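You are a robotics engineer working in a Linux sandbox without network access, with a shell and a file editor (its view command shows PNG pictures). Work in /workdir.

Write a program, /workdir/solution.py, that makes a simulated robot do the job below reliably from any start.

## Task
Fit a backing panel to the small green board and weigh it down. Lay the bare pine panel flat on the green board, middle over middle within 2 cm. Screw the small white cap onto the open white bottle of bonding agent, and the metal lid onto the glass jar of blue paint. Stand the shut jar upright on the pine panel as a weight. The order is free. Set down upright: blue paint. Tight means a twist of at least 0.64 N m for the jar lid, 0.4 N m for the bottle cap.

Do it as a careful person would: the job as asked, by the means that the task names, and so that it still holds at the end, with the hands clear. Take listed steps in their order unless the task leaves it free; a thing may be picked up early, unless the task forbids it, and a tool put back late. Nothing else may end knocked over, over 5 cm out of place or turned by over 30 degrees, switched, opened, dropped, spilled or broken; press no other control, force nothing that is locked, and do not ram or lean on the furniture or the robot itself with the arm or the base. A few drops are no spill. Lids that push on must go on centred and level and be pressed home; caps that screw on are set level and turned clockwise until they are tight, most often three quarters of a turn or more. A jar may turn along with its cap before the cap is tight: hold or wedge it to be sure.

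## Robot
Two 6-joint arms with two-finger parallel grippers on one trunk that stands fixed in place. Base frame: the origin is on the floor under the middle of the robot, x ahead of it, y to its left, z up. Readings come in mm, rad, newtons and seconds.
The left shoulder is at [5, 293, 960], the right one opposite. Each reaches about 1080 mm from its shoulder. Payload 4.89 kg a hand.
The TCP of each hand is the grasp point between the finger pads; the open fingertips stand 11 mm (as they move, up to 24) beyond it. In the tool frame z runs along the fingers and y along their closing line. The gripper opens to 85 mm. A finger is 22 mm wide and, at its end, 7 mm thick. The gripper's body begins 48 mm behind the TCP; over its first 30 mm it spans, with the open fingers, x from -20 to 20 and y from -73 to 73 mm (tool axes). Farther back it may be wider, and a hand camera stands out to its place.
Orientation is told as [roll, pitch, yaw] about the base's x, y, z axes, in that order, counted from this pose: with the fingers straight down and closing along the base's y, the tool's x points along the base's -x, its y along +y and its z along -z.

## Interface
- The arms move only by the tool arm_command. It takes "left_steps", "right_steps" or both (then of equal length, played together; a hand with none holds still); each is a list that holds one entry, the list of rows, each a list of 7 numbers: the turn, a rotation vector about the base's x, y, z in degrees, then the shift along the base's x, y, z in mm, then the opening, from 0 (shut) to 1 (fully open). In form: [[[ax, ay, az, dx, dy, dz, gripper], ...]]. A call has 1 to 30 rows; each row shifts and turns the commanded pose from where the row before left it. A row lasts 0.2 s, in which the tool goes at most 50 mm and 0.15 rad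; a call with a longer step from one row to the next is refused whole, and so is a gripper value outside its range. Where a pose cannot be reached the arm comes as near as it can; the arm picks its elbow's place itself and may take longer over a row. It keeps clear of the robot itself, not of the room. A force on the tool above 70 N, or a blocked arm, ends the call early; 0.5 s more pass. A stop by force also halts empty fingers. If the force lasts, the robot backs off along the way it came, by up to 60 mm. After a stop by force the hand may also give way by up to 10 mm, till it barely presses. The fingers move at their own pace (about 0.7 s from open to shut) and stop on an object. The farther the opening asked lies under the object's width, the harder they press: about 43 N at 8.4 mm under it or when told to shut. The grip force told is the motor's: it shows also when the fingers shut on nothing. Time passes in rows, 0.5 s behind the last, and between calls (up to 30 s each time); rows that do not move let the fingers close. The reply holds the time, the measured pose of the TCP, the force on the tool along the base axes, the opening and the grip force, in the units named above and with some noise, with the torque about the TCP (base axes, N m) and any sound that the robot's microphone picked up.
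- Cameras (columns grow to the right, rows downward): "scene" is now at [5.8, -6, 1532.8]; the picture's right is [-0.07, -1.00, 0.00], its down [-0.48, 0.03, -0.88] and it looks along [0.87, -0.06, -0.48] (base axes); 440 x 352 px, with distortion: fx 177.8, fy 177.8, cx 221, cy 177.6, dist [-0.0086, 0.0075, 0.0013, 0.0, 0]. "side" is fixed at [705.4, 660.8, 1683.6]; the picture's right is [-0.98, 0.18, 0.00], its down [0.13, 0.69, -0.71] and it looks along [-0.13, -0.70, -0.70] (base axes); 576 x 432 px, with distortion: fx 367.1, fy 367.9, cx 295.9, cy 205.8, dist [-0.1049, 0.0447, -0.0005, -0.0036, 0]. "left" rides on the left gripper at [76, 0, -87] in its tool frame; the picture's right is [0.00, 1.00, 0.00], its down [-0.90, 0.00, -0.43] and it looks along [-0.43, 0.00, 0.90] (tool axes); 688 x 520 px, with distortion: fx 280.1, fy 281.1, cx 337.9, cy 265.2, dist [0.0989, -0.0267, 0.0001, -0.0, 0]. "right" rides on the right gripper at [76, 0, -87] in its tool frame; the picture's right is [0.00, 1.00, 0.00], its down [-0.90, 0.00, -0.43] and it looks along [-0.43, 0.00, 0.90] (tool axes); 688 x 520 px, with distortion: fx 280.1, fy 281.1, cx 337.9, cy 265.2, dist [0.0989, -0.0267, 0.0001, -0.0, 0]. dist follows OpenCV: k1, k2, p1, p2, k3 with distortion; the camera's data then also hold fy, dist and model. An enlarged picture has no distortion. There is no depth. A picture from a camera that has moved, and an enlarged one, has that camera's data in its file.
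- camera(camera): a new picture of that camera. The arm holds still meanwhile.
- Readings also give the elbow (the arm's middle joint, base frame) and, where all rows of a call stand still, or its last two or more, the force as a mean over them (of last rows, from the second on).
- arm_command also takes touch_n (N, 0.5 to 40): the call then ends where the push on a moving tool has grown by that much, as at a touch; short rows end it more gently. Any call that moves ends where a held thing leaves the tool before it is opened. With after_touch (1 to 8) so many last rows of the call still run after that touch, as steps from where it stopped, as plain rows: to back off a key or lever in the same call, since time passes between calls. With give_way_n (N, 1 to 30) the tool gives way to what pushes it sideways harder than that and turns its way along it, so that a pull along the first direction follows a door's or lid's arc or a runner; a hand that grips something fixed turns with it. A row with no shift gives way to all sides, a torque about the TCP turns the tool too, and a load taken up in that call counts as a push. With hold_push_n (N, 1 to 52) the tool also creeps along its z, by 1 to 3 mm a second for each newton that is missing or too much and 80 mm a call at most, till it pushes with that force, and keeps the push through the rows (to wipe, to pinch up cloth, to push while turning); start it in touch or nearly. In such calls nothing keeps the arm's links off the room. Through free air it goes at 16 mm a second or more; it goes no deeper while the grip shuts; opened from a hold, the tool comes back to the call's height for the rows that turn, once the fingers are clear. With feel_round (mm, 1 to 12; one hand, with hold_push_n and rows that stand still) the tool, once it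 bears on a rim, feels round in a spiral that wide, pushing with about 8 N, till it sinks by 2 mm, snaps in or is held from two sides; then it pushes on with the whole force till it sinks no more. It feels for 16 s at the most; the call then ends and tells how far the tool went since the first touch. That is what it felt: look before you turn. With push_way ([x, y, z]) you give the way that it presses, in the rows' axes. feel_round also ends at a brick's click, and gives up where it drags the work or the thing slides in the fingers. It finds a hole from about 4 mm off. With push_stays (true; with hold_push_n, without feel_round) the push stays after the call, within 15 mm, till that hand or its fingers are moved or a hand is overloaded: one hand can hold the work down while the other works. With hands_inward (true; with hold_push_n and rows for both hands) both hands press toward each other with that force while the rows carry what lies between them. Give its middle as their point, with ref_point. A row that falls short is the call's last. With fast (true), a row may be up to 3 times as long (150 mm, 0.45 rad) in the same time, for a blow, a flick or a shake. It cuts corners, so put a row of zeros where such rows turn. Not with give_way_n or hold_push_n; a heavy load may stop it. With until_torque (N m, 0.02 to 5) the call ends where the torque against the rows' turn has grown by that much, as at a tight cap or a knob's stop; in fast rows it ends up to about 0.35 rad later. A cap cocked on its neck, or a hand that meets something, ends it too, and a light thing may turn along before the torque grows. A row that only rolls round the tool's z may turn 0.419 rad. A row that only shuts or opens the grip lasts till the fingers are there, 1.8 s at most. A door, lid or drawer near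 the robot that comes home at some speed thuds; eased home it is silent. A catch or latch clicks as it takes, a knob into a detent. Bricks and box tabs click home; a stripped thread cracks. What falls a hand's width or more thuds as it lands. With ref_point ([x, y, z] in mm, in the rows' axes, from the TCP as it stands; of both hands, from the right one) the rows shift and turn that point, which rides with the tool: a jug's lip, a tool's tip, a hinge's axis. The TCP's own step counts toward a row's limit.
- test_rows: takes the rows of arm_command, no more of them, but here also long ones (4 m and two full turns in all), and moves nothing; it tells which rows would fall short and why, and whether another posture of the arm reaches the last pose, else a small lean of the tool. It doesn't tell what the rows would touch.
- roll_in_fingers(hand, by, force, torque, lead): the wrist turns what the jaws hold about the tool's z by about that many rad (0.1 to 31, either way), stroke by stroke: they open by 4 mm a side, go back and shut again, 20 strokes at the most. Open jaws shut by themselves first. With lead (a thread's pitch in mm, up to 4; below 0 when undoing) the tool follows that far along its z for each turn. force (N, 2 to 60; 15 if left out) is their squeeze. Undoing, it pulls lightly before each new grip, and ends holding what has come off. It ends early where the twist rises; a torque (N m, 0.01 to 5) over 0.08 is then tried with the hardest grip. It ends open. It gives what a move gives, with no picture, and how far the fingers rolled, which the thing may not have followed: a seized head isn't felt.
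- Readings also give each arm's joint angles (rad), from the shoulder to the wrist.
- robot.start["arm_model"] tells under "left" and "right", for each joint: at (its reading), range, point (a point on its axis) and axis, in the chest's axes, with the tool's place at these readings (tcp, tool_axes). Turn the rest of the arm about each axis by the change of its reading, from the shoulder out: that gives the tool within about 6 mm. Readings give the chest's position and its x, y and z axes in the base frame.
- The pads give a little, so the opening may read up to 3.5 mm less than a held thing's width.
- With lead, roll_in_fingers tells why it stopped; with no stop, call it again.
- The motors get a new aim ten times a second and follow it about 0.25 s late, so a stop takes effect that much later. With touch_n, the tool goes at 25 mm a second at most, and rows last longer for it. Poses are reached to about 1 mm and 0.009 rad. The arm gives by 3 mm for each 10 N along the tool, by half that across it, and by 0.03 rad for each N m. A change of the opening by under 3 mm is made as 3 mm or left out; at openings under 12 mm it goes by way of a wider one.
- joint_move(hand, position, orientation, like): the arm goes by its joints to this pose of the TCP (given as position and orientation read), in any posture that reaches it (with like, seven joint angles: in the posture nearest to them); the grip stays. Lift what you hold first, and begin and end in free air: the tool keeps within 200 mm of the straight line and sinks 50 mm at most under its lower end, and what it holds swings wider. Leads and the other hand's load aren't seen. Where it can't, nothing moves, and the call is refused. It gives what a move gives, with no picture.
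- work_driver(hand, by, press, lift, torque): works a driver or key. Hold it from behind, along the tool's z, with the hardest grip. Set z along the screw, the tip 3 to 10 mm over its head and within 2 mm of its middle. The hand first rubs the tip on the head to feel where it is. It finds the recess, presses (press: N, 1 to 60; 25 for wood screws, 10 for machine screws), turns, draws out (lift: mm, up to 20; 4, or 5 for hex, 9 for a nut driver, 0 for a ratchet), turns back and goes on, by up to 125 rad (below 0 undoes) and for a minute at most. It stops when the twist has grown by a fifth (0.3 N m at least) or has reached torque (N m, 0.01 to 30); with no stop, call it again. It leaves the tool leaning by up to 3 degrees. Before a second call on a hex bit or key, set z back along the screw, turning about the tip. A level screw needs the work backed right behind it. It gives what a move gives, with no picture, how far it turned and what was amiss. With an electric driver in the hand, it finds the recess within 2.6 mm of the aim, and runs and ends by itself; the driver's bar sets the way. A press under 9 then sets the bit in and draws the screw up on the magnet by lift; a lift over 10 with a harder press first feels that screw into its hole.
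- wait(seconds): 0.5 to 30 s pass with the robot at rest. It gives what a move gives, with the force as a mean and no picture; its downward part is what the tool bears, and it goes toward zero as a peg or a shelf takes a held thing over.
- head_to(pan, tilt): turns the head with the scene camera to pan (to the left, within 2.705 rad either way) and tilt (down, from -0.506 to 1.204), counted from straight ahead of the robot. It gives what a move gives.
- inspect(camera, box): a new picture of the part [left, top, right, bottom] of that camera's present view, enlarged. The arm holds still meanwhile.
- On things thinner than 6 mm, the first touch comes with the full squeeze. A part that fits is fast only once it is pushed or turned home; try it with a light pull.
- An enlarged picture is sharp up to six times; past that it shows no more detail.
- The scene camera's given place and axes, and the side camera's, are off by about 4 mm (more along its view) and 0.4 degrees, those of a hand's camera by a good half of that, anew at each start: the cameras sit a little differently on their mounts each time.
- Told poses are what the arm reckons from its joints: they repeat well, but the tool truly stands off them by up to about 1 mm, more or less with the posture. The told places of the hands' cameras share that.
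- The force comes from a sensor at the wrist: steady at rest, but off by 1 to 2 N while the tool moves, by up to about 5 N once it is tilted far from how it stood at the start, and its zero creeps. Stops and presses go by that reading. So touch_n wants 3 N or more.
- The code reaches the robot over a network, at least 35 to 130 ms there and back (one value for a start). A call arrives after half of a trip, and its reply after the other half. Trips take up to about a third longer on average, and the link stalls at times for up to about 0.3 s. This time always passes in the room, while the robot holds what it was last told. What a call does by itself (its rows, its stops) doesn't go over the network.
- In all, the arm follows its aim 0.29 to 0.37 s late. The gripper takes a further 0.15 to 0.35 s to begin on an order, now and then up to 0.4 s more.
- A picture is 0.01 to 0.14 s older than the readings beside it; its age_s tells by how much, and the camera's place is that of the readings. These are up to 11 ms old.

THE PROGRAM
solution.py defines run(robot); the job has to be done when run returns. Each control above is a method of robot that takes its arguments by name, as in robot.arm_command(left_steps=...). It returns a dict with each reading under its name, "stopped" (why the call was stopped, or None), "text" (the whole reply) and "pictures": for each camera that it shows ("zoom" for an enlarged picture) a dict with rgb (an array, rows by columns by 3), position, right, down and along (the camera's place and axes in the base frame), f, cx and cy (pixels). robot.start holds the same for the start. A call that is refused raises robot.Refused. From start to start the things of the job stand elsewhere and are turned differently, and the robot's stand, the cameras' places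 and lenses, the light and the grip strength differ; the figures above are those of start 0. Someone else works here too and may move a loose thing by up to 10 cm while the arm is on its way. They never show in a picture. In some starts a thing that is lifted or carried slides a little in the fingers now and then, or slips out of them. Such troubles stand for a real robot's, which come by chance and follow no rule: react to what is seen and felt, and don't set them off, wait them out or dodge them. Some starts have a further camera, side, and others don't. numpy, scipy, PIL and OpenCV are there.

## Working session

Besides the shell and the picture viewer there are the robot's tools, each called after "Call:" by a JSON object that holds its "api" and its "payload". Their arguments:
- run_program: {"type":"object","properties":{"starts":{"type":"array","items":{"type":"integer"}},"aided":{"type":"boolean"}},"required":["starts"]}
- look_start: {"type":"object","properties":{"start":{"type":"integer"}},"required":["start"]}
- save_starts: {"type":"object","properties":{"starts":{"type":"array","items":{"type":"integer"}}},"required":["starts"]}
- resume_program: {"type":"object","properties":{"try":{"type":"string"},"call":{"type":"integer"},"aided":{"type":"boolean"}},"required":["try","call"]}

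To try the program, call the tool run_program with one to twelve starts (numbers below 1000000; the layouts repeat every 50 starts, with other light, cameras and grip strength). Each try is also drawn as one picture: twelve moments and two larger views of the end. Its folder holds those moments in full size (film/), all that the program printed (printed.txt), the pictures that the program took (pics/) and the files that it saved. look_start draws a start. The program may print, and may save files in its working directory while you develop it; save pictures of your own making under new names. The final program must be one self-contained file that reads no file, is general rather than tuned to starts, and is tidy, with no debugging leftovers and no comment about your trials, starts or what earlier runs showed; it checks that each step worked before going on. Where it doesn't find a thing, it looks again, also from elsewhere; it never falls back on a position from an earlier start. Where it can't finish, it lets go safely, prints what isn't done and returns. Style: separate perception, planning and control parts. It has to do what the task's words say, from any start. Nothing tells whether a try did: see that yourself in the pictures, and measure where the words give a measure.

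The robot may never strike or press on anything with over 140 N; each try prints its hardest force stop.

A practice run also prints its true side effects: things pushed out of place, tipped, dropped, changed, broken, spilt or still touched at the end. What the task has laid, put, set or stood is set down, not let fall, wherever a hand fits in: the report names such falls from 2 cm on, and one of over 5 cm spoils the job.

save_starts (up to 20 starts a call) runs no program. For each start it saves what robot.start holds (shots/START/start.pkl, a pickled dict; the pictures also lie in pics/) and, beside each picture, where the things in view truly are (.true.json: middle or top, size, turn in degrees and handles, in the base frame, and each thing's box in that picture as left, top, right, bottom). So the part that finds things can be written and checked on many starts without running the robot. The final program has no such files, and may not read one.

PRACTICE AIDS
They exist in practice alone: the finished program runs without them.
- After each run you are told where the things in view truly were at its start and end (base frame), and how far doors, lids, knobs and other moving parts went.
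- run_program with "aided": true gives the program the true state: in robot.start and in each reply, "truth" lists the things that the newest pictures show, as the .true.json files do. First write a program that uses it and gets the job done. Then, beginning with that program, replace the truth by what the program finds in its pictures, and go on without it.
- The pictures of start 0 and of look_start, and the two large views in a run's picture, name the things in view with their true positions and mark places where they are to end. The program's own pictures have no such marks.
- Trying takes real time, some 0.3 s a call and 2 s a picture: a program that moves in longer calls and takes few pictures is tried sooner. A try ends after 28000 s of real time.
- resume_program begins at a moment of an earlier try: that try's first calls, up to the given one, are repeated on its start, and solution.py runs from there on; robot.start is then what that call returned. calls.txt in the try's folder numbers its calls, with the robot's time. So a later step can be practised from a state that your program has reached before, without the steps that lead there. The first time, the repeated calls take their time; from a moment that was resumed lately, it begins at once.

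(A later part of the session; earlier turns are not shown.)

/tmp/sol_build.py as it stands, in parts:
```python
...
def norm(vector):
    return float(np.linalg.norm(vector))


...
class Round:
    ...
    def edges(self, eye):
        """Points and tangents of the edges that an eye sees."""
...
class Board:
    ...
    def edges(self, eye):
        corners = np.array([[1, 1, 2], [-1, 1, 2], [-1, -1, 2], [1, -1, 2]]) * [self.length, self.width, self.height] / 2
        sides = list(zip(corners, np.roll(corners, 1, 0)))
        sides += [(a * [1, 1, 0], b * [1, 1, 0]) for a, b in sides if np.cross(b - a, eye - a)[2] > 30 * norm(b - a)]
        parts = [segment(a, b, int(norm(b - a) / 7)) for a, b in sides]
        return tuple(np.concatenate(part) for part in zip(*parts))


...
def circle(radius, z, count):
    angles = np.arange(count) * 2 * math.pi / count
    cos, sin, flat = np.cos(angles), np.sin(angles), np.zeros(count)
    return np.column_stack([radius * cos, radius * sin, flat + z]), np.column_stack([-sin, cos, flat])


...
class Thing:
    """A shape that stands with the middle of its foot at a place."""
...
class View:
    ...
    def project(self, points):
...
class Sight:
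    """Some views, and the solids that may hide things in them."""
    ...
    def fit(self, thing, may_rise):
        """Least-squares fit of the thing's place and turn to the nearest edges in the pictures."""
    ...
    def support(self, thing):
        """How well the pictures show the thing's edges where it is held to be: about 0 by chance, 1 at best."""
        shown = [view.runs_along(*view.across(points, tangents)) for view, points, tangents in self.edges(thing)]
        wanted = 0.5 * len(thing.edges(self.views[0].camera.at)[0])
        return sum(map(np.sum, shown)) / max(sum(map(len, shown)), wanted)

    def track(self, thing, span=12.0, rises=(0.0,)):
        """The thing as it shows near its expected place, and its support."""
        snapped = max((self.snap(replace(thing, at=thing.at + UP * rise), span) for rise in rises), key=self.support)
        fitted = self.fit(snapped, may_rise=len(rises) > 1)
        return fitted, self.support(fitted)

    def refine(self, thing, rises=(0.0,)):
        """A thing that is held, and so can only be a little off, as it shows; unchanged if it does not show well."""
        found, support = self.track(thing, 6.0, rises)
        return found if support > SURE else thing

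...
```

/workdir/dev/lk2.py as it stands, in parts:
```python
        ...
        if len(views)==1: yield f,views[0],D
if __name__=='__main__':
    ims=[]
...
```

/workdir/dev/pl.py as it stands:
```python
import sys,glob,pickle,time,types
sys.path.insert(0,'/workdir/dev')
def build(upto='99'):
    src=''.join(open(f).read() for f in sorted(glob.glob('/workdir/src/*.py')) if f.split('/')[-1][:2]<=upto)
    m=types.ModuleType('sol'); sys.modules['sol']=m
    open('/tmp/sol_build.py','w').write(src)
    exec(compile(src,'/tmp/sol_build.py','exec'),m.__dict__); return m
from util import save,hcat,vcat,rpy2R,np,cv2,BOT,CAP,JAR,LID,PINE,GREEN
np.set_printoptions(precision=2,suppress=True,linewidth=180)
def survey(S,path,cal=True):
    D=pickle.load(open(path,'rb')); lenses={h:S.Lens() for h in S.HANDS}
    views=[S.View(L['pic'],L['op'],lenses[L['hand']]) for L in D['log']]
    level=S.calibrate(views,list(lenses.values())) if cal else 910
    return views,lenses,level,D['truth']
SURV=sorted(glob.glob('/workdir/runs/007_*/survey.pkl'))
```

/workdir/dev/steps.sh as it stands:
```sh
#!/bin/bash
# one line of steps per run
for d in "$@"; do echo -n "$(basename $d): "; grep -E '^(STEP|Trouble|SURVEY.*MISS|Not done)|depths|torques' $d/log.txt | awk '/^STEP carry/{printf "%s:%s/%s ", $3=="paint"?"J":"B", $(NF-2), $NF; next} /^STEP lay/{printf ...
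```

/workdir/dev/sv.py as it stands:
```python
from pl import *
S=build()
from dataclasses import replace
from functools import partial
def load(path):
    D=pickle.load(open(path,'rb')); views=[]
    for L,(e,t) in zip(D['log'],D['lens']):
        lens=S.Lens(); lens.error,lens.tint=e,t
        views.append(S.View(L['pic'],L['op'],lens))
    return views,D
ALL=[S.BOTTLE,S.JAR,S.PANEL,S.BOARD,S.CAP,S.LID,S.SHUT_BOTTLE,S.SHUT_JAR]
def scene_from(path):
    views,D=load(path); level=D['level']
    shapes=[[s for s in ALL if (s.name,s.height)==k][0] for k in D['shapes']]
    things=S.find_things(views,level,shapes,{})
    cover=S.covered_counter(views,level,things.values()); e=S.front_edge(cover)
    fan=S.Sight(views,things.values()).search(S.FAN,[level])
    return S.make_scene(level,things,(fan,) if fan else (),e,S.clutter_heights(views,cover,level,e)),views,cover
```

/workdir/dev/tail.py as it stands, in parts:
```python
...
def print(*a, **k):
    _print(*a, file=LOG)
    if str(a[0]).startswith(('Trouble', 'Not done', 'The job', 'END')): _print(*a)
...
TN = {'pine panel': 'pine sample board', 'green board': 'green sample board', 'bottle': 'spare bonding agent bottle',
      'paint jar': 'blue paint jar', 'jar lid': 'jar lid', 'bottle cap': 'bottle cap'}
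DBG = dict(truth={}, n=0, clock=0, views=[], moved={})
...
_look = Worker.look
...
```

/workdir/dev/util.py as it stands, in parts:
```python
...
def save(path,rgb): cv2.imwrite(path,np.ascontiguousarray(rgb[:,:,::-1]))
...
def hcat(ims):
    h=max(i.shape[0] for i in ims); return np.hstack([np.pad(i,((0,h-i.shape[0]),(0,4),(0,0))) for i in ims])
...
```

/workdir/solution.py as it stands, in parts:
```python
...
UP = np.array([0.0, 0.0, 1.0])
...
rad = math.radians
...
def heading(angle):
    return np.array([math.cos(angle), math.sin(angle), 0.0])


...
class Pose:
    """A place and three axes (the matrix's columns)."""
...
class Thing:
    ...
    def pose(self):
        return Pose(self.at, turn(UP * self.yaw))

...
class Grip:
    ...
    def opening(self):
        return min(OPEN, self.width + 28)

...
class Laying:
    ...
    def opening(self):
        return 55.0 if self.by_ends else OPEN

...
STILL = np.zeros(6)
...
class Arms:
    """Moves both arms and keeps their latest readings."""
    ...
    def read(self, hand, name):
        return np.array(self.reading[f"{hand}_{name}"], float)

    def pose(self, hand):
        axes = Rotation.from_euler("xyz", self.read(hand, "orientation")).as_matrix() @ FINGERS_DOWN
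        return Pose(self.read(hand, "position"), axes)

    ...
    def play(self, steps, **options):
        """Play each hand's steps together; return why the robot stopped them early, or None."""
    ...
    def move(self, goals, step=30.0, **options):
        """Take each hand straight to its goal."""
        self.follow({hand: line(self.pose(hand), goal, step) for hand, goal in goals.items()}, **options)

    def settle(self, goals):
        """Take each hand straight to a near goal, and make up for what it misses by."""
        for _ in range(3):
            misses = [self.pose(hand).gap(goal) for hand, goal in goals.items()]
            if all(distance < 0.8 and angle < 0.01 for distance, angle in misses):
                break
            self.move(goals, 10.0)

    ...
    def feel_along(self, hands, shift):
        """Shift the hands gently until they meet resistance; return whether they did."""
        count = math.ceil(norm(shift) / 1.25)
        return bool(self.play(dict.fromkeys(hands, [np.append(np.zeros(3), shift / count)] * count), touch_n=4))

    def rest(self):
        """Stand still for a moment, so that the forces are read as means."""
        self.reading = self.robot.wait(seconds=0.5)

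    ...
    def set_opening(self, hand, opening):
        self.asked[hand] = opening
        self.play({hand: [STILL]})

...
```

```bash
cd /workdir; dev/steps.sh runs/017* runs/018* runs/020* | sed 's/.*feel=//' | tr '\n' ' '; echo; for f in runs/0{17,18,20,27,28}*/log.txt; do grep -B5 feel_round $f | grep -E 'track|feel_round' | sed -E "s/.*track (.*) moved (\[[^]]*\]) support ([0-9.]+) ?(err)?/  \1 \2 \3/; s/ +#[0-9]+ t[0-9]+ l3 //; s/\{'hold.*4\}//; s/the left tool went since the first touch//; s/the commanded pose.*me //" | tr '\n' ' ' | sed -E "s/'\] +/']\n/g" | sed "s#^#$(basename $(dirname $f)) #" | cut -c1-330; done
```

```text
0 0 1 0 0 0 0 0 1 1 1 0 0 0 1 0 0 0 1 0 0 0 1 0 0 1 
017_start109   paint jar [-5.36 -1.73  0.  ] 0.76 [ 0.64 -0.73  0.08] [608.4, -150.4, 1025.6] F[0.2, -1.0, 0.3] M0.01 op73.3 g33.0 q1.42  stopped in row 3 (left hand): it sank and bears again, or is held from two sides; the commanded pose is now the measured one [': [-0.6, 0.4, -6.4]']
018_start119   paint jar [-2.92 -0.54  0.  ] 0.65 [-1.11 -1.66  1.33]   paint jar [ 1.55 -0.25  0.  ] 0.69 [ 1.55 -0.25  1.33] [610.3, -132.0, 1023.9] F[-5.7, -4.6, 7.1] M-0.08 op73.9 g34.2 q1.66   [': [0.6, 2.0, 0.1]']
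018_start150   paint jar [5.21 0.44 0.  ] 0.66 [2.21 1.44 1.06]   track paint jar moved [-12.28  -9.21   0.  ] support -0.03 err [-138.28 -173.21    1.06] [612.0, 33.0, 1025.0] F[-0.1, -1.1, 2.4] M0.02 op73.2 g38.9 q-1.96  stopped in row 3 (left hand): it sank and bears again, or is held from two sides; the commanded pose is now
018_start151   paint jar [-0.02  1.92  0.  ] 0.72 [0.98 0.92 0.43]   paint jar [ 4.27 11.15  0.  ] 0.10 [-123.73 -100.85    0.43] [608.2, -89.4, 1023.0] F[0.5, -0.7, 0.3] M-0.04 op74.1 g28.8 q2.92  stopped in row 3 (left hand): it sank and bears again, or is held from two sides; the commanded pose is now the measured one [': [-0
018_start155   paint jar [ 0.62 -1.94  0.  ] 0.71 [-0.2  -2.18  1.11]   paint jar [-4.93 -2.44  0.  ] 0.70 [-2.93 -3.44  1.11] [603.1, 27.9, 1024.0] F[0.0, 0.9, 1.0] M0.01 op73.2 g36.6 q0.95  stopped in row 3 (left hand): it sank and bears again, or is held from two sides; the commanded pose is now the measured one [': [0.2, 1.3
020_start22   jar lid [-0.64 -0.96 -1.37] 0.82   paint jar [-1.77 -0.05  0.  ] 0.70 [602.6, 32.8, 1022.4] F[2.7, -3.7, 7.0] M-0.05 op73.2 g32.5 q-1.42   [': [-0.9, 1.2, 0.1]']
020_start26   jar lid [ 0.29  0.82 -0.86] 0.71   paint jar [0.1  0.06 0.  ] 0.71 [601.4, -90.5, 1022.9] F[0.7, -0.6, 0.0] M-0.01 op73.7 g28.5 q1.61  stopped in row 3 (left hand): it sank and bears again, or is held from two sides; the commanded pose is now the measured one [': [-2.9, 0.6, 0.2]']
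020_start29   jar lid [ 0.33  0.47 -0.44] 0.65   paint jar [-1.44 -4.18  0.  ] 0.70 [605.7, -137.3, 1026.1] F[-0.5, 0.5, 0.6] M0.01 op72.8 g31.6 q1.96  stopped in row 3 (left hand): it sank and bears again, or is held from two sides; the commanded pose is now the measured one [': [-1.5, 2.3, -5.2]']
027_start74   bottle cap [-0.    0.28 -0.35] 0.64   bottle [ 0.85 -0.31  0.  ] 0.78 [606.5, -30.7, 1063.6] F[1.2, 2.1, 8.0] M-0.01 op30.0 g18.7 q0.75   [': [-0.7, 0.0, -0.1]']
027_start78   jar lid [ 0.83  0.75 -0.77] 0.72   paint jar [ 0.25 -2.01  0.  ] 0.78 [602.4, 87.6, 1021.6] F[-0.4, 1.2, 0.4] M-0.02 op72.8 g16.7 q0.86  stopped in row 3 (left hand): it sank and bears again, or is held from two sides; the commanded pose is now the measured one [': [0.6, 1.3, -9.1]']
028_start101   jar lid [-0.93  0.31 -0.53] 0.72 [ 0.35  0.27 -0.59]   paint jar [-0.49 -0.06  0.  ] 0.67 [ 1.38 -0.09 -0.6 ] [604.8, -92.0, 1021.3] F[-1.1, 0.7, 0.9] M-0.03 op72.8 g18.8 q2.92  stopped in row 3 (left hand): it sank and bears again, or is held from two sides; the commanded pose is now the measured one [': [-2.2, -
028_start128   jar lid [ 1.9   0.9  -2.39] 0.68 [ 0.6  -0.46 -2.3 ]   paint jar [-4.35 -2.24  0.  ] 0.79 [-3.52 -3.3   0.26] [601.1, 91.0, 1021.0] F[0.6, -1.2, 1.2] M0.02 op72.8 g18.0 q0.85  stopped in row 3 (left hand): it sank and bears again, or is held from two sides; the commanded pose is now the measured one [': [3.8, 3.1,
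028_start128 bottle cap [ 0.68  0.8  -1.14] 0.79 [ 0.03 -0.68 -0.21]   bottle [0.13 0.21 0.  ] 0.70 [-0.84 -0.78  0.26] [608.9, 238.9, 1063.5] F[-0.3, -0.7, 0.8] M0.0 op29.7 g18.6 q1.40  stopped in row 3 (left hand): it sank and bears again, or is held from two sides; the commanded pose is now the measured one [': [1.0, 0.7, -6.
028_start176   jar lid [ 0.81  1.13 -1.11] 0.55 [ 0.68  1.99 -0.74]   paint jar [-0.47  0.35  0.  ] 0.72 [ 0.38 -0.05 -0.22] [608.9, -89.9, 1021.6] F[2.7, -2.4, 7.9] M0.04 op72.9 g16.8 q1.89   [': [-0.2, 1.2, -0.9]']
028_start176 bottle cap [ 0.51 -0.49  0.06] 0.52 [-0.33  0.75 -0.1 ]   bottle [0.22 2.15 0.  ] 0.68 [-0.18  1.14 -0.22] [606.0, 166.8, 1062.5] F[1.7, -2.7, 8.1] M0.02 op29.7 g16.9 q2.55   [': [-0.4, -0.1, -0.1]']
028_start201   paint jar [-2.85 -4.35  0.  ] 0.72 [-2.38 -4.34 -0.09] [603.9, -92.8, 1013.9] F[-0.1, 1.1, 2.0] M0.0 op72.8 g17.3 q1.62  stopped in row 3 (left hand): it sank and bears again, or is held from two sides; the commanded pose is now the measured one [': [1.8, 2.7, -12.1]']
028_start201 jar lid [ 0.04  0.65 -1.31] 0.71 [-0.09  0.35 -0.85]   paint jar [-3.44 -4.25  0.  ] 0.69 [-2.54 -4.18 -0.09] [602.2, -96.8, 1025.7] F[0.3, -0.2, 2.6] M-0.04 op73.1 g17.0 q1.64  stopped in row 3 (left hand): it sank and bears again, or is held from two sides; the commanded pose is now the measured one [': [-0.2, -0.
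028_start201 paint jar [ 1.43 -0.27  0.  ] 0.82 [ 0.47 -0.46 -0.09] [602.7, -93.8, 1015.6] F[0.1, 0.5, 3.4] M-0.02 op73.8 g18.0 q1.09  stopped in row 3 (left hand): it sank and bears again, or is held from two sides; the commanded pose is now the measured one [': [0.1, 0.1, -10.9]']
028_start209   jar lid [ 0.85  0.93 -2.01] 0.76 [-0.06  0.58 -1.27]   paint jar [ 0.33 -1.38  0.  ] 0.77 [ 0.46 -1.    0.93] [604.9, -135.8, 1023.6] F[-0.9, 1.2, 1.3] M-0.01 op72.8 g17.5 q1.41  stopped in row 3 (left hand): it sank and bears again, or is held from two sides; the commanded pose is now the measured one [': [-0.5, 
028_start226   bottle cap [-0.01  1.69 -1.04] 0.55 [ 0.3  -0.64 -1.12]   bottle [ 2.   -1.27  0.  ] 0.69 [ 0.3  -1.17 -0.17] [605.5, 163.9, 1063.6] F[-0.8, -0.2, 1.8] M0.02 op29.6 g21.6 q2.05  stopped in row 3 (left hand): it sank and bears again, or is held from two sides; the commanded pose is now the measured one [': [-0.1, 1
028_start276   jar lid [-0.02  0.23 -0.01] 0.67 [ 0.42  1.17 -0.18]   paint jar [0.65 0.75 0.  ] 0.70 [ 1.39  0.39 -0.54] [607.0, -89.4, 1021.0] F[1.5, 0.5, -4.1] M0.01 op73.4 g16.8 q1.61  stopped in row 3 (right hand): the force on the tool passed its limit at 70 N (the readings are from after the stop); [': [-0.6, 0.5, -9.2]',
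```

```bash
cd /workdir; awk '/^STEP shut paint/{c++} c>=1' runs/028_start201/log.txt | grep -v 'support 0.[0-3]' | sed -E "s/the commanded pose.*//; s/stopped in row/row/" | awk '/^SURVEY/{print; next} /^  (bottle|pine|green)/{next} {print}' | grep -vE ' r[0-9]+ \[.*\] .* op85' | cut -c1-175 | sed -n '8,75p'
```

```text
  track jar lid moved [-2.93 -0.98  0.  ] support 0.72 err [ 0.07 -0.98 -0.09]
   #79 t162 l2 [630.3, 199.2, 997.7] F[-0.2, -0.3, 0.4] M0.0 op85.0 g0.0 q1.19   
   #80 t166 l15 [630.4, 199.0, 928.3] F[0.0, 0.4, 0.6] M0.02 op85.0 g0.1 q1.19 {'touch_n': 8}  
   #81 t167 l1 [630.4, 199.0, 928.3] F[0.1, 0.2, 0.7] M0.01 op73.8 g17.4 q1.19   
   #82 t174 l30 [640.1, -69.8, 1050.7] F[0.0, 0.4, 0.5] M-0.03 op73.8 g17.8 q1.57   
      truth: jar lid [631.0, 199.0, 918.0] -> [640.0, -69.0, 1040.0] tilt 0
   #83 t176 l6 [605.7, -89.7, 1066.4] F[0.3, 0.4, 0.0] M-0.01 op73.8 g18.1 q1.62   
      truth: jar lid [640.0, -69.0, 1040.0] -> [606.0, -89.0, 1056.0] tilt 0
  track jar lid moved [ 0.27  0.76 -0.78] support 0.68 err [-0.22  0.14 -0.68]
  track paint jar moved [-2.85 -4.35  0.  ] support 0.72 err [-2.38 -4.34 -0.09]
   #85 t177 l4 [602.6, -95.9, 1036.9] F[0.0, 0.1, 0.4] M0.0 op73.8 g18.0 q1.63   
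      truth: jar lid [606.0, -89.0, 1056.0] -> [603.0, -96.0, 1026.0] tilt 0
   #86 t179 l2 [602.4, -95.0, 1037.2] F[-0.1, -0.1, 0.6] M0.0 op73.8 g18.1 q1.62   
   #87 t181 l16 [602.5, -95.2, 1030.6] F[-0.2, 0.4, 1.0] M0.0 op73.8 g17.2 q1.62 {'touch_n': 4} row 9 (left hand): the force on the tool changed by as much as was asked; 
   #88 t190 l3 [603.9, -92.8, 1013.9] F[-0.1, 1.1, 2.0] M0.0 op72.8 g17.3 q1.62 {'hold_push_n': 8, 'feel_round': 4} row 3 (left hand): it sank and bears again, or is held from
   #89 t191 l0 [603.9, -92.7, 1013.9] F[-0.3, 0.4, 1.0] M-0.01 op72.8 g17.2 q1.62 r0 [603.1, -91.0, 953.8] F[-3.0, -1.5, -0.5] M0.09 op78.8 g35.6 q0.05 {'seconds': 0.5}  
   #90 t198 l28 [631.3, 198.4, 1025.5] F[-0.7, 0.2, 0.0] M0.0 op72.8 g16.9 q1.20   
      truth: jar lid [605.0, -91.0, 1012.0] -> [633.0, 201.0, 1024.0] tilt 0
   #91 t200 l9 [630.3, 198.6, 947.4] F[-0.3, 0.1, 0.4] M-0.02 op72.8 g16.9 q1.20   
      truth: jar lid [633.0, 201.0, 1024.0] -> [632.0, 201.0, 946.0] tilt 0
   #92 t205 l24 [630.9, 198.6, 926.3] F[-0.8, 0.6, 1.9] M0.02 op72.8 g17.3 q1.20 {'touch_n': 4} row 21 (left hand): the force on the tool changed by as much as was asked; 
      truth: jar lid [632.0, 201.0, 946.0] -> [632.0, 201.0, 924.0] tilt 0
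   #93 t206 l2 [630.8, 198.7, 925.8] F[-2.9, 1.4, 9.2] M0.0 op72.8 g17.1 q1.20   
   #94 t208 l1 [630.7, 198.7, 925.8] F[-0.2, 0.3, 0.8] M0.0 op76.6 g0.0 q1.20   
   #95 t209 l1 [630.7, 198.7, 925.8] F[0.0, 0.6, 0.3] M0.0 op84.7 g0.0 q1.20   
   #96 t212 l8 [630.0, 198.6, 991.7] F[-0.5, 0.3, -0.1] M-0.01 op84.7 g0.1 q1.20   
   #97 t213 r1 [603.0, -91.1, 953.9] F[-2.6, -1.1, -0.5] M0.08 op83.6 g0.0 q0.05   
   #98 t214 r1 [603.0, -91.1, 953.8] F[-2.9, -1.0, -0.7] M0.06 op83.6 g0.1 q0.05   
   #99 t217 r10 [523.8, -104.7, 953.9] F[-2.7, -1.1, -0.6] M0.09 op83.6 g0.0 q0.06   
Trouble: the jar lid does not sit on the neck
   #100 t221 l14 [400.5, 430.3, 1230.2] F[0.4, 0.2, 0.4] M-0.02 op84.7 g0.1 q-0.43   
   #101 t227 r27 [400.5, -429.9, 1229.9] F[0.5, 0.1, -0.5] M-0.01 op83.6 g0.1 q-0.43   
   #102 t229 l6 [599.7, 339.8, 1229.4] F[0.3, 0.2, 0.0] M-0.01 op84.7 g0.1 q-0.11 r6 [599.5, -339.9, 1229.5] F[-0.4, -0.7, -0.4] M0.03 op83.6 g0.0 q-0.11   
   #105 t231 l6 [620.1, 135.6, 1230.4] F[0.8, 0.8, 0.1] M-0.03 op84.7 g0.0 q0.28 r6 [620.2, -134.5, 1230.0] F[0.3, -1.8, -0.2] M0.07 op83.6 g0.0 q0.28   
   #108 t234 l13 [719.8, 229.8, 1149.5] F[-0.6, -0.3, 0.2] M0.0 op84.7 g0.0 q-1.31 r13 [719.7, -230.8, 1150.2] F[0.2, -0.3, -0.6] M0.01 op83.6 g0.1 q-1.31   
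SURVEY #110 t234 level 909.9 cpu 4.5  
  paint jar [606.21 -90.88 909.91] 0.69 err [ 1.21  0.12 -0.09]
  jar lid [633.4  199.68 909.91] 0.80 err [ 0.4  -0.32 -0.09]
   #111 t242 l13 [400.1, 430.4, 1230.3] F[0.2, 0.1, 0.2] M-0.01 op84.7 g0.1 q-0.43 r13 [400.5, -430.5, 1229.6] F[-0.5, -0.7, -0.3] M0.01 op83.6 g0.0 q-0.44   
STEP shut paint jar
   #112 t249 r27 [523.4, -90.5, 954.2] F[-2.8, -1.9, -0.1] M0.26 op83.6 g0.1 q0.15   
   #113 t254 l21 [606.4, -90.4, 1097.9] F[-0.1, 0.4, 0.6] M-0.01 op84.7 g0.1 q-0.01   
  track paint jar moved [-0.29 -0.09  0.  ] support 0.81 err [ 0.92  0.03 -0.09]
  track paint jar moved [-9.09  6.07  0.  ] support 0.81 err [ 0.91  0.07 -0.09]
   #115 t256 r2 [523.3, -91.0, 954.0] F[-3.4, -1.3, 0.0] M0.18 op83.6 g0.1 q0.15   
   #116 t260 r17 [602.8, -91.2, 954.1] F[-4.2, -1.5, -0.3] M0.2 op83.6 g0.1 q0.12 {'touch_n': 8}  
   #117 t262 r1 [602.7, -91.1, 954.2] F[-4.6, -1.4, 0.9] M0.29 op81.2 g36.4 q0.12   
   #118 t266 l15 [633.3, 200.0, 998.1] F[0.0, -0.1, 0.3] M-0.02 op84.7 g0.1 q1.19   
  track jar lid moved [ 0.   -0.34  0.  ] support 0.69 err [ 0.41 -0.66 -0.09]
  track jar lid moved [ 0.4  -0.66  0.  ] support 0.69 err [ 0.4  -0.66 -0.09]
   #120 t267 l2 [633.6, 199.0, 998.1] F[0.1, 0.1, 0.3] M-0.01 op84.7 g0.1 q1.19   
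   #121 t271 l16 [633.5, 199.1, 927.2] F[0.1, 0.0, 1.0] M-0.02 op84.7 g0.1 q1.20 {'touch_n': 8}  
   #122 t272 l2 [633.3, 199.1, 928.2] F[0.1, 0.0, 0.7] M-0.01 op84.7 g0.1 q1.20   
   #123 t274 l1 [633.3, 199.1, 928.2] F[-0.1, 0.1, 1.3] M-0.01 op72.8 g17.2 q1.20   
   #124 t280 l30 [654.8, -68.7, 1050.1] F[0.0, 0.1, 0.3] M-0.03 op72.8 g16.9 q1.56   
      truth: jar lid [634.0, 200.0, 918.0] -> [655.0, -68.0, 1039.0] tilt 0
   #125 t283 l7 [606.0, -91.6, 1066.7] F[0.2, 0.4, 0.1] M-0.02 op72.8 g17.0 q1.62   
      truth: jar lid [655.0, -68.0, 1039.0] -> [606.0, -91.0, 1056.0] tilt 0
  track jar lid moved [ 0.04  0.65 -1.31] support 0.71 err [-0.09  0.35 -0.85]
  track paint jar moved [-3.44 -4.25  0.  ] support 0.69 err [-2.54 -4.18 -0.09]
   #127 t284 l4 [602.7, -96.0, 1037.1] F[-0.1, 0.4, 0.6] M-0.01 op72.8 g17.1 q1.63   
      truth: jar lid [606.0, -91.0, 1056.0] -> [603.0, -95.0, 1026.0] tilt 0
   #128 t287 l16 [602.5, -96.2, 1031.4] F[-0.2, 0.3, 2.1] M-0.02 op72.8 g17.1 q1.63 {'touch_n': 4} row 9 (left hand): the force on the tool changed by as much as was asked; 
   #129 t291 l3 [602.2, -96.8, 1025.7] F[0.3, -0.2, 2.6] M-0.04 op73.1 g17.0 q1.64 {'hold_push_n': 8, 'feel_round': 4} row 3 (left hand): it sank and bears again, or is held f
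   #130 t292 l23 [600.9, -96.2, 1025.8] F[1.1, -0.9, -0.2] M0.0 op73.1 g17.9 q1.39 {'hold_push_n': 6, 'until_torque': 0.2} row 4 (left hand): the torque grew by the amount ask
  depths 6.8 -> 6.7
   #131 t293 l1 [600.9, -96.2, 1025.8] F[-0.3, 0.0, 0.4] M-0.02 op77.3 g0.1 q1.40   
   #132 t294 l1 [600.9, -96.2, 1025.8] F[-0.4, 0.1, 0.3] M-0.03 op85.0 g0.0 q1.40   
```

```bash
cd /workdir/dev; ls ../runs/028_start201/*look.pkl ../runs/028_start128/*look.pkl | tr '\n' ' '; cat > q3.py <<'EOF'
from sv import *
def draw(v,things,c,half=90,k=4):
    im=cv2.resize(v.rgb.astype(np.uint8),None,fx=k,fy=k,interpolation=cv2.INTER_CUBIC).copy()
    for th,col in things:
        for _,pts,_t in S.Sight([v]).edges(th):
            for p in v.project(pts): cv2.circle(im,tuple(((p+.5)*k-.5).round().astype(int)),2,col,-1)
    x,y=(v.project(c)*k).astype(int); h=half*k
    im=np.pad(im,((h,h),(h,h),(0,0)))
    return im[y:y+2*h,x:x+2*h]
if __name__=='__main__':
    ims=[]
    for p in sys.argv[1:]:
        views,D=load(p); v=views[0]; T=D['truth']['blue paint jar']
        true=S.Thing(S.JAR,np.array([*T['centre'][:2],D['level']]))
        prior=S.Thing(S.JAR,D['things']['paint jar'][0]); f,s=S.Sight(views).track(prior,6.0)
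        print(p,f.at-true.at,s,S.Sight(views).support(true),S.Sight(views).support(prior))
        ims.append(draw(v,[(true,(0,255,0)),(f,(255,0,0))],true.at+[0,0,60],half=80))
    save('/workdir/view/q3.png',hcat(ims)) if False else cv2.imwrite('/workdir/view/q3.png',np.hstack(ims)[...,::-1])
EOF
python q3.py ../runs/028_start201/084_look.pkl $(ls ../runs/028_start128/*look.pkl | sed -n 4p)
```

```text
../runs/028_start128/012_look.pkl ../runs/028_start128/038_look.pkl ../runs/028_start128/044_look.pkl ../runs/028_start128/049_look.pkl ../runs/028_start128/083_look.pkl ../runs/028_start128/109_look.pkl ../runs/028_start128/116_look.pkl ../runs/028_start128/122_look.pkl ../runs/028_start128/156_look.pkl ../runs/028_start128/181_look.pkl ../runs/028_start128/209_look.pkl ../runs/028_start128/221_look.pkl ../runs/028_start128/225_look.pkl ../runs/028_start201/014_look.pkl ../runs/028_start201/028_look.pkl ../runs/028_start201/032_look.pkl ../runs/028_start201/048_look.pkl ../runs/028_start201/072_look.pkl ../runs/028_start201/078_look.pkl ../runs/028_start201/084_look.pkl ../runs/028_start201/114_look.pkl ../runs/028_start201/119_look.pkl ../runs/028_start201/126_look.pkl ../runs/028_start201/150_look.pkl ../runs/028_start201/177_look.pkl ../runs/028_start201/183_look.pkl ../runs/028_start201/188_look.pkl ../runs/028_start201/224_look.pkl ../runs/028_start201/232_look.pkl ../runs/028_start201/238_look.pkl ../runs/028_start201/276_look.pkl ../runs/028_start201/282_look.pkl ../runs/028_start201/301_look.pkl ../runs/028_start201/084_look.pkl [-2.36 -4.41  0.  ] 0.4654760481420492 0.4162591984760067 0.41696138105583025
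../runs/028_start128/049_look.pkl [-3.57 -3.2   0.  ] 0.5048681865184891 0.4522514542192404 0.4822386469800777
```

View /workdir/view/q3.png

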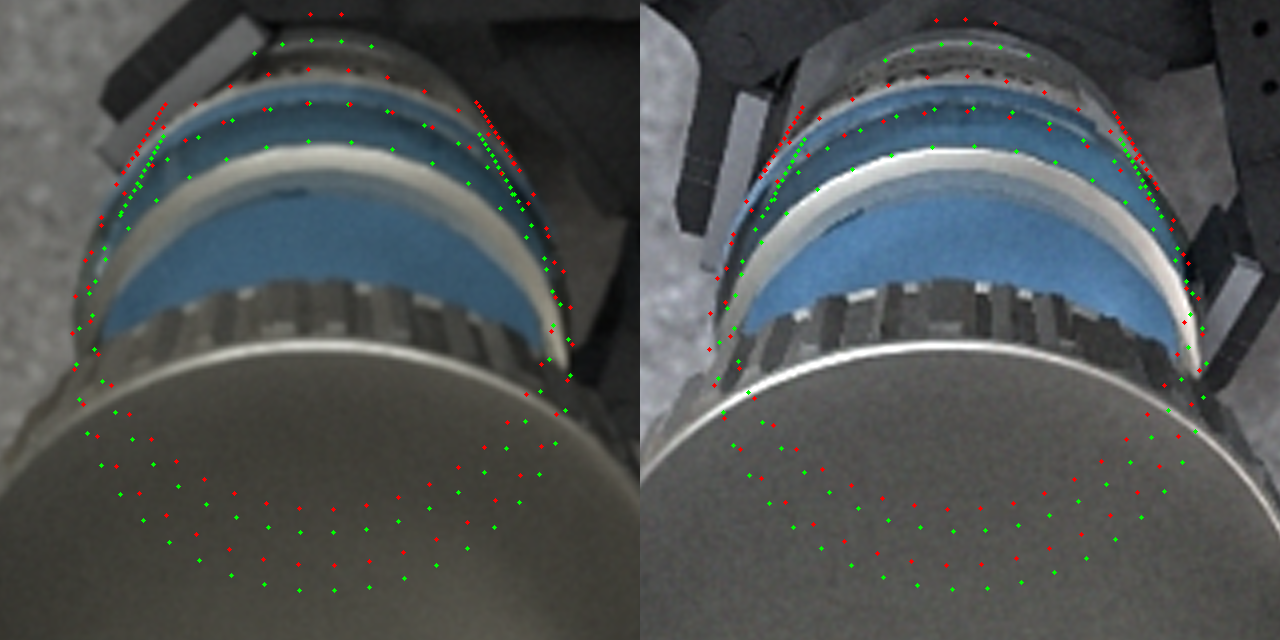

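```bash
cd /workdir/dev; cat > q4.py <<'EOF'
from sv import *
import re
rows={'paint jar':[], 'bottle':[]}
for d in sorted(glob.glob('/workdir/runs/01[78]_*')+glob.glob('/workdir/runs/028_*')):
    looks=sorted(glob.glob(d+'/*_look.pkl')); Ds=[load(p) for p in looks]
    for i,(views,D) in enumerate(Ds):
        v=views[0]
        if len(views)>1 or D['log'][0]['hand']!='left' or i<2: continue
        for C,K,tc,tk in ((S.JAR,S.LID,'blue paint jar','jar lid'),(S.BOTTLE,S.CAP,'spare bonding agent bottle','bottle cap')):
            if K.name not in D['things'] or D['things'][K.name][0][2]<1000 or tk not in D['truth']: continue
            lvl=D['level']; true=np.array([*D['truth'][tc]['centre'][:2],lvl]); truek=np.array([*D['truth'][tk]['centre'][:2],D['truth'][tk]['foot_top_z'][0]])
            prior=S.Thing(C,D['things'][C.name][0]); pk=S.Thing(K,D['things'][K.name][0])
            fk=S.Sight(views).refine(pk,rises=(-4,-2,0,2,4)); f=S.Sight(views,[pk]).refine(prior); f2=S.Sight(views,[pk]).fit(prior,False)
            before=np.array(Ds[i-2][1]['truth'][tc]['centre'][:2])
            rows[C.name].append(np.r_[(prior.at-true)[:2],(f.at-true)[:2],(f2.at-true)[:2],(pk.at-truek)[:2],(fk.at-truek)[:2],true[:2]-before])
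for k,r in rows.items():
    r=np.array(r); print(k,len(r)); print(' cols: lookout, refine, fit-only, closure prior, closure refine, moved by holder')
    print(' mean',r.mean(0)); print(' std ',r.std(0))
    for a,an in ((0,'lookout'),(2,'refine'),(4,'fit')):
        for b,bn in ((6,'prior'),(8,'refine')):
            e=np.linalg.norm(r[:,a:a+2]-r[:,b:b+2],axis=1); print(f'   neck {an:8s} closure {bn:7s} median {np.median(e):.2f} p90 {np.percentile(e,90):.2f} max {e.max():.2f} mean',(r[:,a:a+2]-r[:,b:b+2]).mean(0))
EOF
python q4.py
```

```text
paint jar 35
 cols: lookout, refine, fit-only, closure prior, closure refine, moved by holder
 mean [ 0.52 -0.15 -0.17 -0.58  0.26 -0.45  0.07  0.09 -0.1   0.36  0.    0.03]
 std  [0.73 0.57 1.31 1.42 0.82 0.53 0.66 0.64 1.   1.38 0.41 0.84]
   neck lookout  closure prior   median 1.22 p90 1.76 max 2.24 mean [ 0.45 -0.24]
   neck lookout  closure refine  median 1.50 p90 2.55 max 7.00 mean [ 0.62 -0.51]
   neck refine   closure prior   median 1.20 p90 3.68 max 4.65 mean [-0.24 -0.67]
   neck refine   closure refine  median 1.27 p90 4.30 max 5.96 mean [-0.07 -0.94]
   neck fit      closure prior   median 1.21 p90 2.07 max 2.44 mean [ 0.19 -0.54]
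   neck fit      closure refine  median 1.30 p90 3.23 max 6.17 mean [ 0.36 -0.81]
bottle 28
 cols: lookout, refine, fit-only, closure prior, closure refine, moved by holder
 mean [-0.62 -0.18 -0.04  0.31 -0.05  0.3  -0.02 -0.02  0.16  0.21  0.32  0.07]
 std  [0.67 0.51 0.52 0.65 0.52 0.6  0.65 0.74 0.5  0.63 0.47 0.75]
   neck lookout  closure prior   median 1.26 p90 1.83 max 2.26 mean [-0.6  -0.16]
   neck lookout  closure refine  median 1.45 p90 1.93 max 2.15 mean [-0.78 -0.39]
   neck refine   closure prior   median 0.64 p90 1.18 max 1.80 mean [-0.03  0.33]
   neck refine   closure refine  median 0.52 p90 1.02 max 1.23 mean [-0.21  0.1 ]
   neck fit      closure prior   median 0.61 p90 1.30 max 1.86 mean [-0.03  0.32]
   neck fit      closure refine  median 0.55 p90 1.01 max 1.25 mean [-0.21  0.09]
```

```bash
cd /workdir; sed -n '84,87p' runs/028_start201/calls.txt | cut -c1-150; grep -E '^   #(187|188|189|19[0-2]) ' runs/028_start201/log.txt | cut -c1-120; cat > dev/seat1.py <<'EOF'

def run(robot):
    np.set_printoptions(precision=2, suppress=True, linewidth=200)
    arms = Arms(robot); arms.asked = {'left': 0, 'right': 0}
    arms.set_opening('left', 0)
    small = arms.opening('left') < 50
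    p = arms.pose('left'); centre = np.array(CENTRE[small]); z0 = centre[2]
    for r, a in [(1.8, a) for a in range(0, 360, 60)] + [(3.5, a) for a in (30, 150, 270)]:
        arms.settle({'left': Pose(centre + r * heading(rad(a)), p.axes)})
        print('offset', r, a)
        for k in range(5):
            arms.rest(); m0, f0, at = arms.read('left', 'moment'), arms.read('left', 'force'), arms.pose('left').at
            arms.feel_along(['left'], UP * -20); z1 = arms.pose('left').at[2]
            st = arms.play({'left': [STILL] * 4}, hold_push_n=8)
            m, f, z2 = arms.read('left', 'moment') - m0, arms.read('left', 'force') - f0, arms.pose('left').at[2]
            lever = np.array([-m[1], m[0], 0]) / max(f[2], 1) * 1000
            print(f'   at {(at - centre)[:2]} dz {z0 - z1:.1f} {z0 - z2:.1f} F {f} lever {lever[:2]} dir {np.degrees(math.atan2(-lever[1], -lever[0])) % 360:.0f} Fr {arms.read("right", "force")}', st or '')
            if z0 - z2 > 9.5 - small: break
            arms.move({'left': Pose(at, p.axes)}, 5.0)
            arms.play({'left': [np.append(np.zeros(3), 1.2 * lever / norm(lever)), STILL]})
        arms.move({'left': Pose(np.append(arms.pose('left').at[:2], z0), p.axes)}, 3.0)
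CENTRE = {False: [604.6, -91.2, 1036.0], True: [0, 0, 0]}
EOF
cat src/00* src/10* src/15* src/20* src/40* dev/seat1.py > solution.py
```

```text
84 175.8 s camera
85 177.4 s arm_command
86 178.6 s arm_command
87 180.9 s arm_command
   #187 t422 l22 [606.0, 105.2, 1103.8] F[0.4, -0.1, 0.4] M-0.01 op29.7 g17.2 q2.14   
   #189 t424 l4 [605.5, 105.1, 1075.9] F[-0.2, 0.1, 0.7] M-0.02 op29.7 g18.0 q2.14   
   #190 t427 l16 [605.5, 105.0, 1062.9] F[-0.3, -0.2, 1.5] M-0.04 op29.7 g17.4 q2.14 {'touch_n': 4} stopped in row 14 (l
   #191 t434 l26 [605.7, 104.7, 1059.7] F[1.0, 0.5, 3.6] M0.0 op29.7 g17.4 q-2.62 {'hold_push_n': 6, 'until_torque': 0.1
   #192 t436 l1 [605.7, 104.7, 1059.7] F[0.1, 0.2, 0.8] M-0.02 op42.0 g0.1 q-2.62   
```

Call:
{"api": "resume_program", "payload": {"try": "028_start201", "call": 84}}

```text
start 201: the program crashed; ended at 177 s after 1 calls; force stops 0; side effects: blue jar is still touched; blue jar/cap is still touched; picture: runs/029_start201/film.png
truly, at the start (base frame, mm): pine sample board middle [670.0, -200.0, 994.0], turned 180.0 degrees; green sample board middle [685.0, 314.0, 919.0], turned 175.0 degrees; spare bonding agent bottle middle [813.0, -233.0, 976.0], turned -32.0 degrees; blue paint jar middle [799.0, 75.0, 961.0], turned -32.0 degrees; wax polish tin middle [670.0, -200.0, 945.0], turned 180.0 degrees; jar lid middle [630.0, 200.0, 917.0], turned 180.0 degrees
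truly, at the end (base frame, mm): pine sample board middle [686.0, 313.0, 938.0], turned 175.0 degrees; green sample board middle [685.0, 314.0, 919.0], turned 175.0 degrees; spare bonding agent bottle middle [813.0, -233.0, 976.0], turned -32.0 degrees; blue paint jar middle [605.0, -90.0, 962.0], turned -33.0 degrees; jar lid middle [606.0, -89.0, 1056.0], turned -180.0 degrees; bottle cap middle [650.0, 0.0, 918.0], turned 180.0 degrees; wax polish tin middle [670.0, -200.0, 945.0], turned 180.0 degrees; wax polish tin lid middle [670.0, -200.0, 983.0], turned 180.0 degrees; left counter cupboard door middle [587.0, -111.0, 510.0], turned to 0.0 degrees (shut 0.0, open 94.0)
truly, parts that move: desk fan vanes turns from 0 (shut) to 180 (open) degrees: 0 at the start, 0 to 0 on the way, 0 at the end; desk fan speed dial turns from 0 (shut) to 120 (open) degrees: 0 at the start, 0 to 0 on the way, 0 at the end; top right counter drawer slides from 0 (shut) to 475 (open) mm: 0 at the start, 0 to 0 on the way, 0 at the end; cleaner spray bottle trigger turns from 0 (shut) to 20 (open) degrees: -0 at the start, -0 to -0 on the way, -0 at the end; second right counter drawer slides from 0 (shut) to 475 (open) mm: 0 at the start, 0 to 0 on the way, 0 at the end; left counter cupboard door turns from 0 (shut) to 94 (open) degrees: 0 at the start, 0 to 0 on the way, 0 at the end
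Traceback (most recent call last):
  File "solution.py", line 605, in run
    arms.settle({'left': Pose(centre + r * heading(rad(a)), p.axes)})
    ~~~~~~~~~~~^^^^^^^^^^^^^^^^^^^^^^^^^^^^^^^^^^^^^^^^^^^^^^^^^^^^^^
  File "solution.py", line 567, in settle
    self.move(goals, 10.0)
    ~~~~~~~~~^^^^^^^^^^^^^
  File "solution.py", line 559, in move
    self.follow({hand: line(self.pose(hand), goal, step) for hand, goal in goals.items()}, **options)
                       ^^^^
NameError: name 'line' is not defined. Did you mean: 'slice'?
```

```bash
cd /workdir; cat src/*.py dev/seat1.py > solution.py; python -c "import ast;ast.parse(open('solution.py').read())"
```

```text
(no output)
```

Call:
{"api": "resume_program", "payload": {"try": "028_start201", "call": 84}}

```text
start 201: the program ran to its end; ended at 369 s after 138 calls; force stops 0; side effects: blue jar is still touched; blue jar/cap is still touched; picture: runs/030_start201/film.png
truly, at the start (base frame, mm): pine sample board middle [670.0, -200.0, 994.0], turned 180.0 degrees; green sample board middle [685.0, 314.0, 919.0], turned 175.0 degrees; spare bonding agent bottle middle [813.0, -233.0, 976.0], turned -32.0 degrees; blue paint jar middle [799.0, 75.0, 961.0], turned -32.0 degrees; wax polish tin middle [670.0, -200.0, 945.0], turned 180.0 degrees; jar lid middle [630.0, 200.0, 917.0], turned 180.0 degrees
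truly, at the end (base frame, mm): pine sample board middle [686.0, 313.0, 938.0], turned 175.0 degrees; green sample board middle [685.0, 314.0, 919.0], turned 175.0 degrees; spare bonding agent bottle middle [813.0, -233.0, 976.0], turned -32.0 degrees; blue paint jar middle [604.0, -90.0, 962.0], turned -35.0 degrees; jar lid middle [604.0, -93.0, 1023.0], turned -177.0 degrees; bottle cap middle [650.0, 0.0, 918.0], turned 180.0 degrees; wax polish tin middle [670.0, -200.0, 945.0], turned 180.0 degrees; wax polish tin lid middle [670.0, -200.0, 983.0], turned 180.0 degrees; left counter cupboard door middle [587.0, -111.0, 510.0], turned to 0.0 degrees (shut 0.0, open 94.0)
truly, parts that move: left counter cupboard door turns from 0 (shut) to 94 (open) degrees: 0 at the start, 0 to 0 on the way, 0 at the end
dz 13.4 13.4 F [ 0.1 -0.1  8.3] lever [-27.71  12.05] dir 337 Fr [-3.2 -0.8 -0.6] 
offset 1.8 60
   at [1.1 1.8] dz 13.3 13.3 F [-1.7 -1.7  8.2] lever [3.66 3.66] dir 225 Fr [-3.1 -0.6 -0.1] 
offset 1.8 120
   at [-0.5  1.3] dz 13.3 13.3 F [0.  0.4 8. ] lever [-15.     8.75] dir 330 Fr [-1.  -1.1  0.3] 
offset 1.8 180
   at [-2.1  0.5] dz 8.1 13.4 F [1.5 1.  7. ] lever [-77.14  25.71] dir 342 Fr [-5.5 -1.9  0.4] 
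offset 1.8 240
   at [-1. -2.] dz 4.9 5.1 F [1.  0.3 6.8] lever [-33.82  22.06] dir 327 Fr [-5.6 -1.2  1.6] 
   at [-2.2 -0.9] dz 5.5 8.7 F [-0.9 -0.8  4.2] lever [11.9  42.86] dir 254 Fr [-3.1 -2.1  0.1] 
   at [-1.7  0.3] dz 11.1 13.4 F [-0.2  0.8  3.8] lever [-15.79  -7.89] dir 27 Fr [-3.1 -2.3 -0.2] 
offset 1.8 300
   at [ 1.1 -1.5] dz 4.8 5.1 F [0.2 0.2 8.8] lever [-25.     1.14] dir 357 Fr [-3.9 -2.3 -0.7] 
   at [ 0.  -1.7] dz 4.9 5.0 F [1.8 0.7 9.2] lever [-40.22   4.35] dir 354 Fr [-1.8 -2.1 -0.6] 
   at [-0.6 -0.7] dz 5.1 6.3 F [ 0.3 -0.4  0.5] lever [10. 70.] dir 262 Fr [-3.3 -1.3 -1. ] 
   at [-1.   0.3] dz 12.2 13.7 F [-1.1  1.1  7.2] lever [-33.33   1.39] dir 358 Fr [-4.3 -2.6 -0.7] 
offset 3.5 30
   at [3.3 1.8] dz 5.0 5.1 F [-0.1  0.1  7.9] lever [-17.72   6.33] dir 340 Fr [-2.6 -1.1 -0.3] 
   at [1.9 2.5] dz 5.1 5.1 F [0.  0.9 8.8] lever [-36.36  -2.27] dir 4 Fr [-4.6 -2.6 -0.8] 
   at [0.8 2.6] dz 5.2 5.5 F [-1.8  1.2  1.1] lever [27.27  0.  ] dir 180 Fr [-2.  -1.1 -0.8] 
   at [1.7 3. ] dz 5.3 5.4 F [2.  0.2 1.7] lever [29.41  5.88] dir 191 Fr [-4.  -2.3  0.6] 
   at [2.2 3.6] dz 5.3 5.6 F [-1.6  3.1 -1.3] lever [-20.   0.] dir 0 Fr [-0.8 -2.4 -0.1] 
offset 3.5 150
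   at [-3.3  1.9] dz 4.3 5.3 F [-1.   0.1  6.7] lever [29.85  4.48] dir 189 Fr [-3.2 -1.6 -0.5] 
   at [-2.3  2.1] dz 4.8 5.1 F [-0.7  0.9  7.4] lever [ 24.32 -10.81] dir 156 Fr [-2.4 -0.8 -0.3] 
   at [-1.1  2.2] dz 4.8 6.4 F [-0.5  0.3  2.3] lever [-21.74 -47.83] dir 66 Fr [-1.6 -1.4 -0.7] 
   at [-1.5  1.3] dz 12.4 13.8 F [-1.5  1.2  5.7] lever [ 7.02 -3.51] dir 153 Fr [-3.4 -1.3 -0.5] 
offset 3.5 270
   at [-0.3 -3.4] dz 4.9 5.1 F [ 0.7 -0.2  8.3] lever [-26.51  10.84] dir 338 Fr [-5.5 -1.9 -0.2] 
   at [-1.3 -2.6] dz 5.2 5.3 F [0.1 0.1 7.6] lever [-2.63 18.42] dir 278 Fr [-2.4 -2.   0.1] 
   at [-1.5 -1.8] dz 5.3 5.0 F [0.1 0.3 0.8] lever [40.  0.] dir 180 Fr [-3.6 -1.7 -0.1] 
   at [-0.8 -1.7] dz 5.0 5.3 F [-0.9  0.2  0.7] lever [-70.  50.] dir 324 Fr [-0.6 -1.2 -0.1] 
   at [-0.7 -1.3] dz 5.3 5.4 F [ 0.6  0.4 -0.8] lever [ -0. -90.] dir 90 Fr [-0.4 -1.4 -0.7]
```

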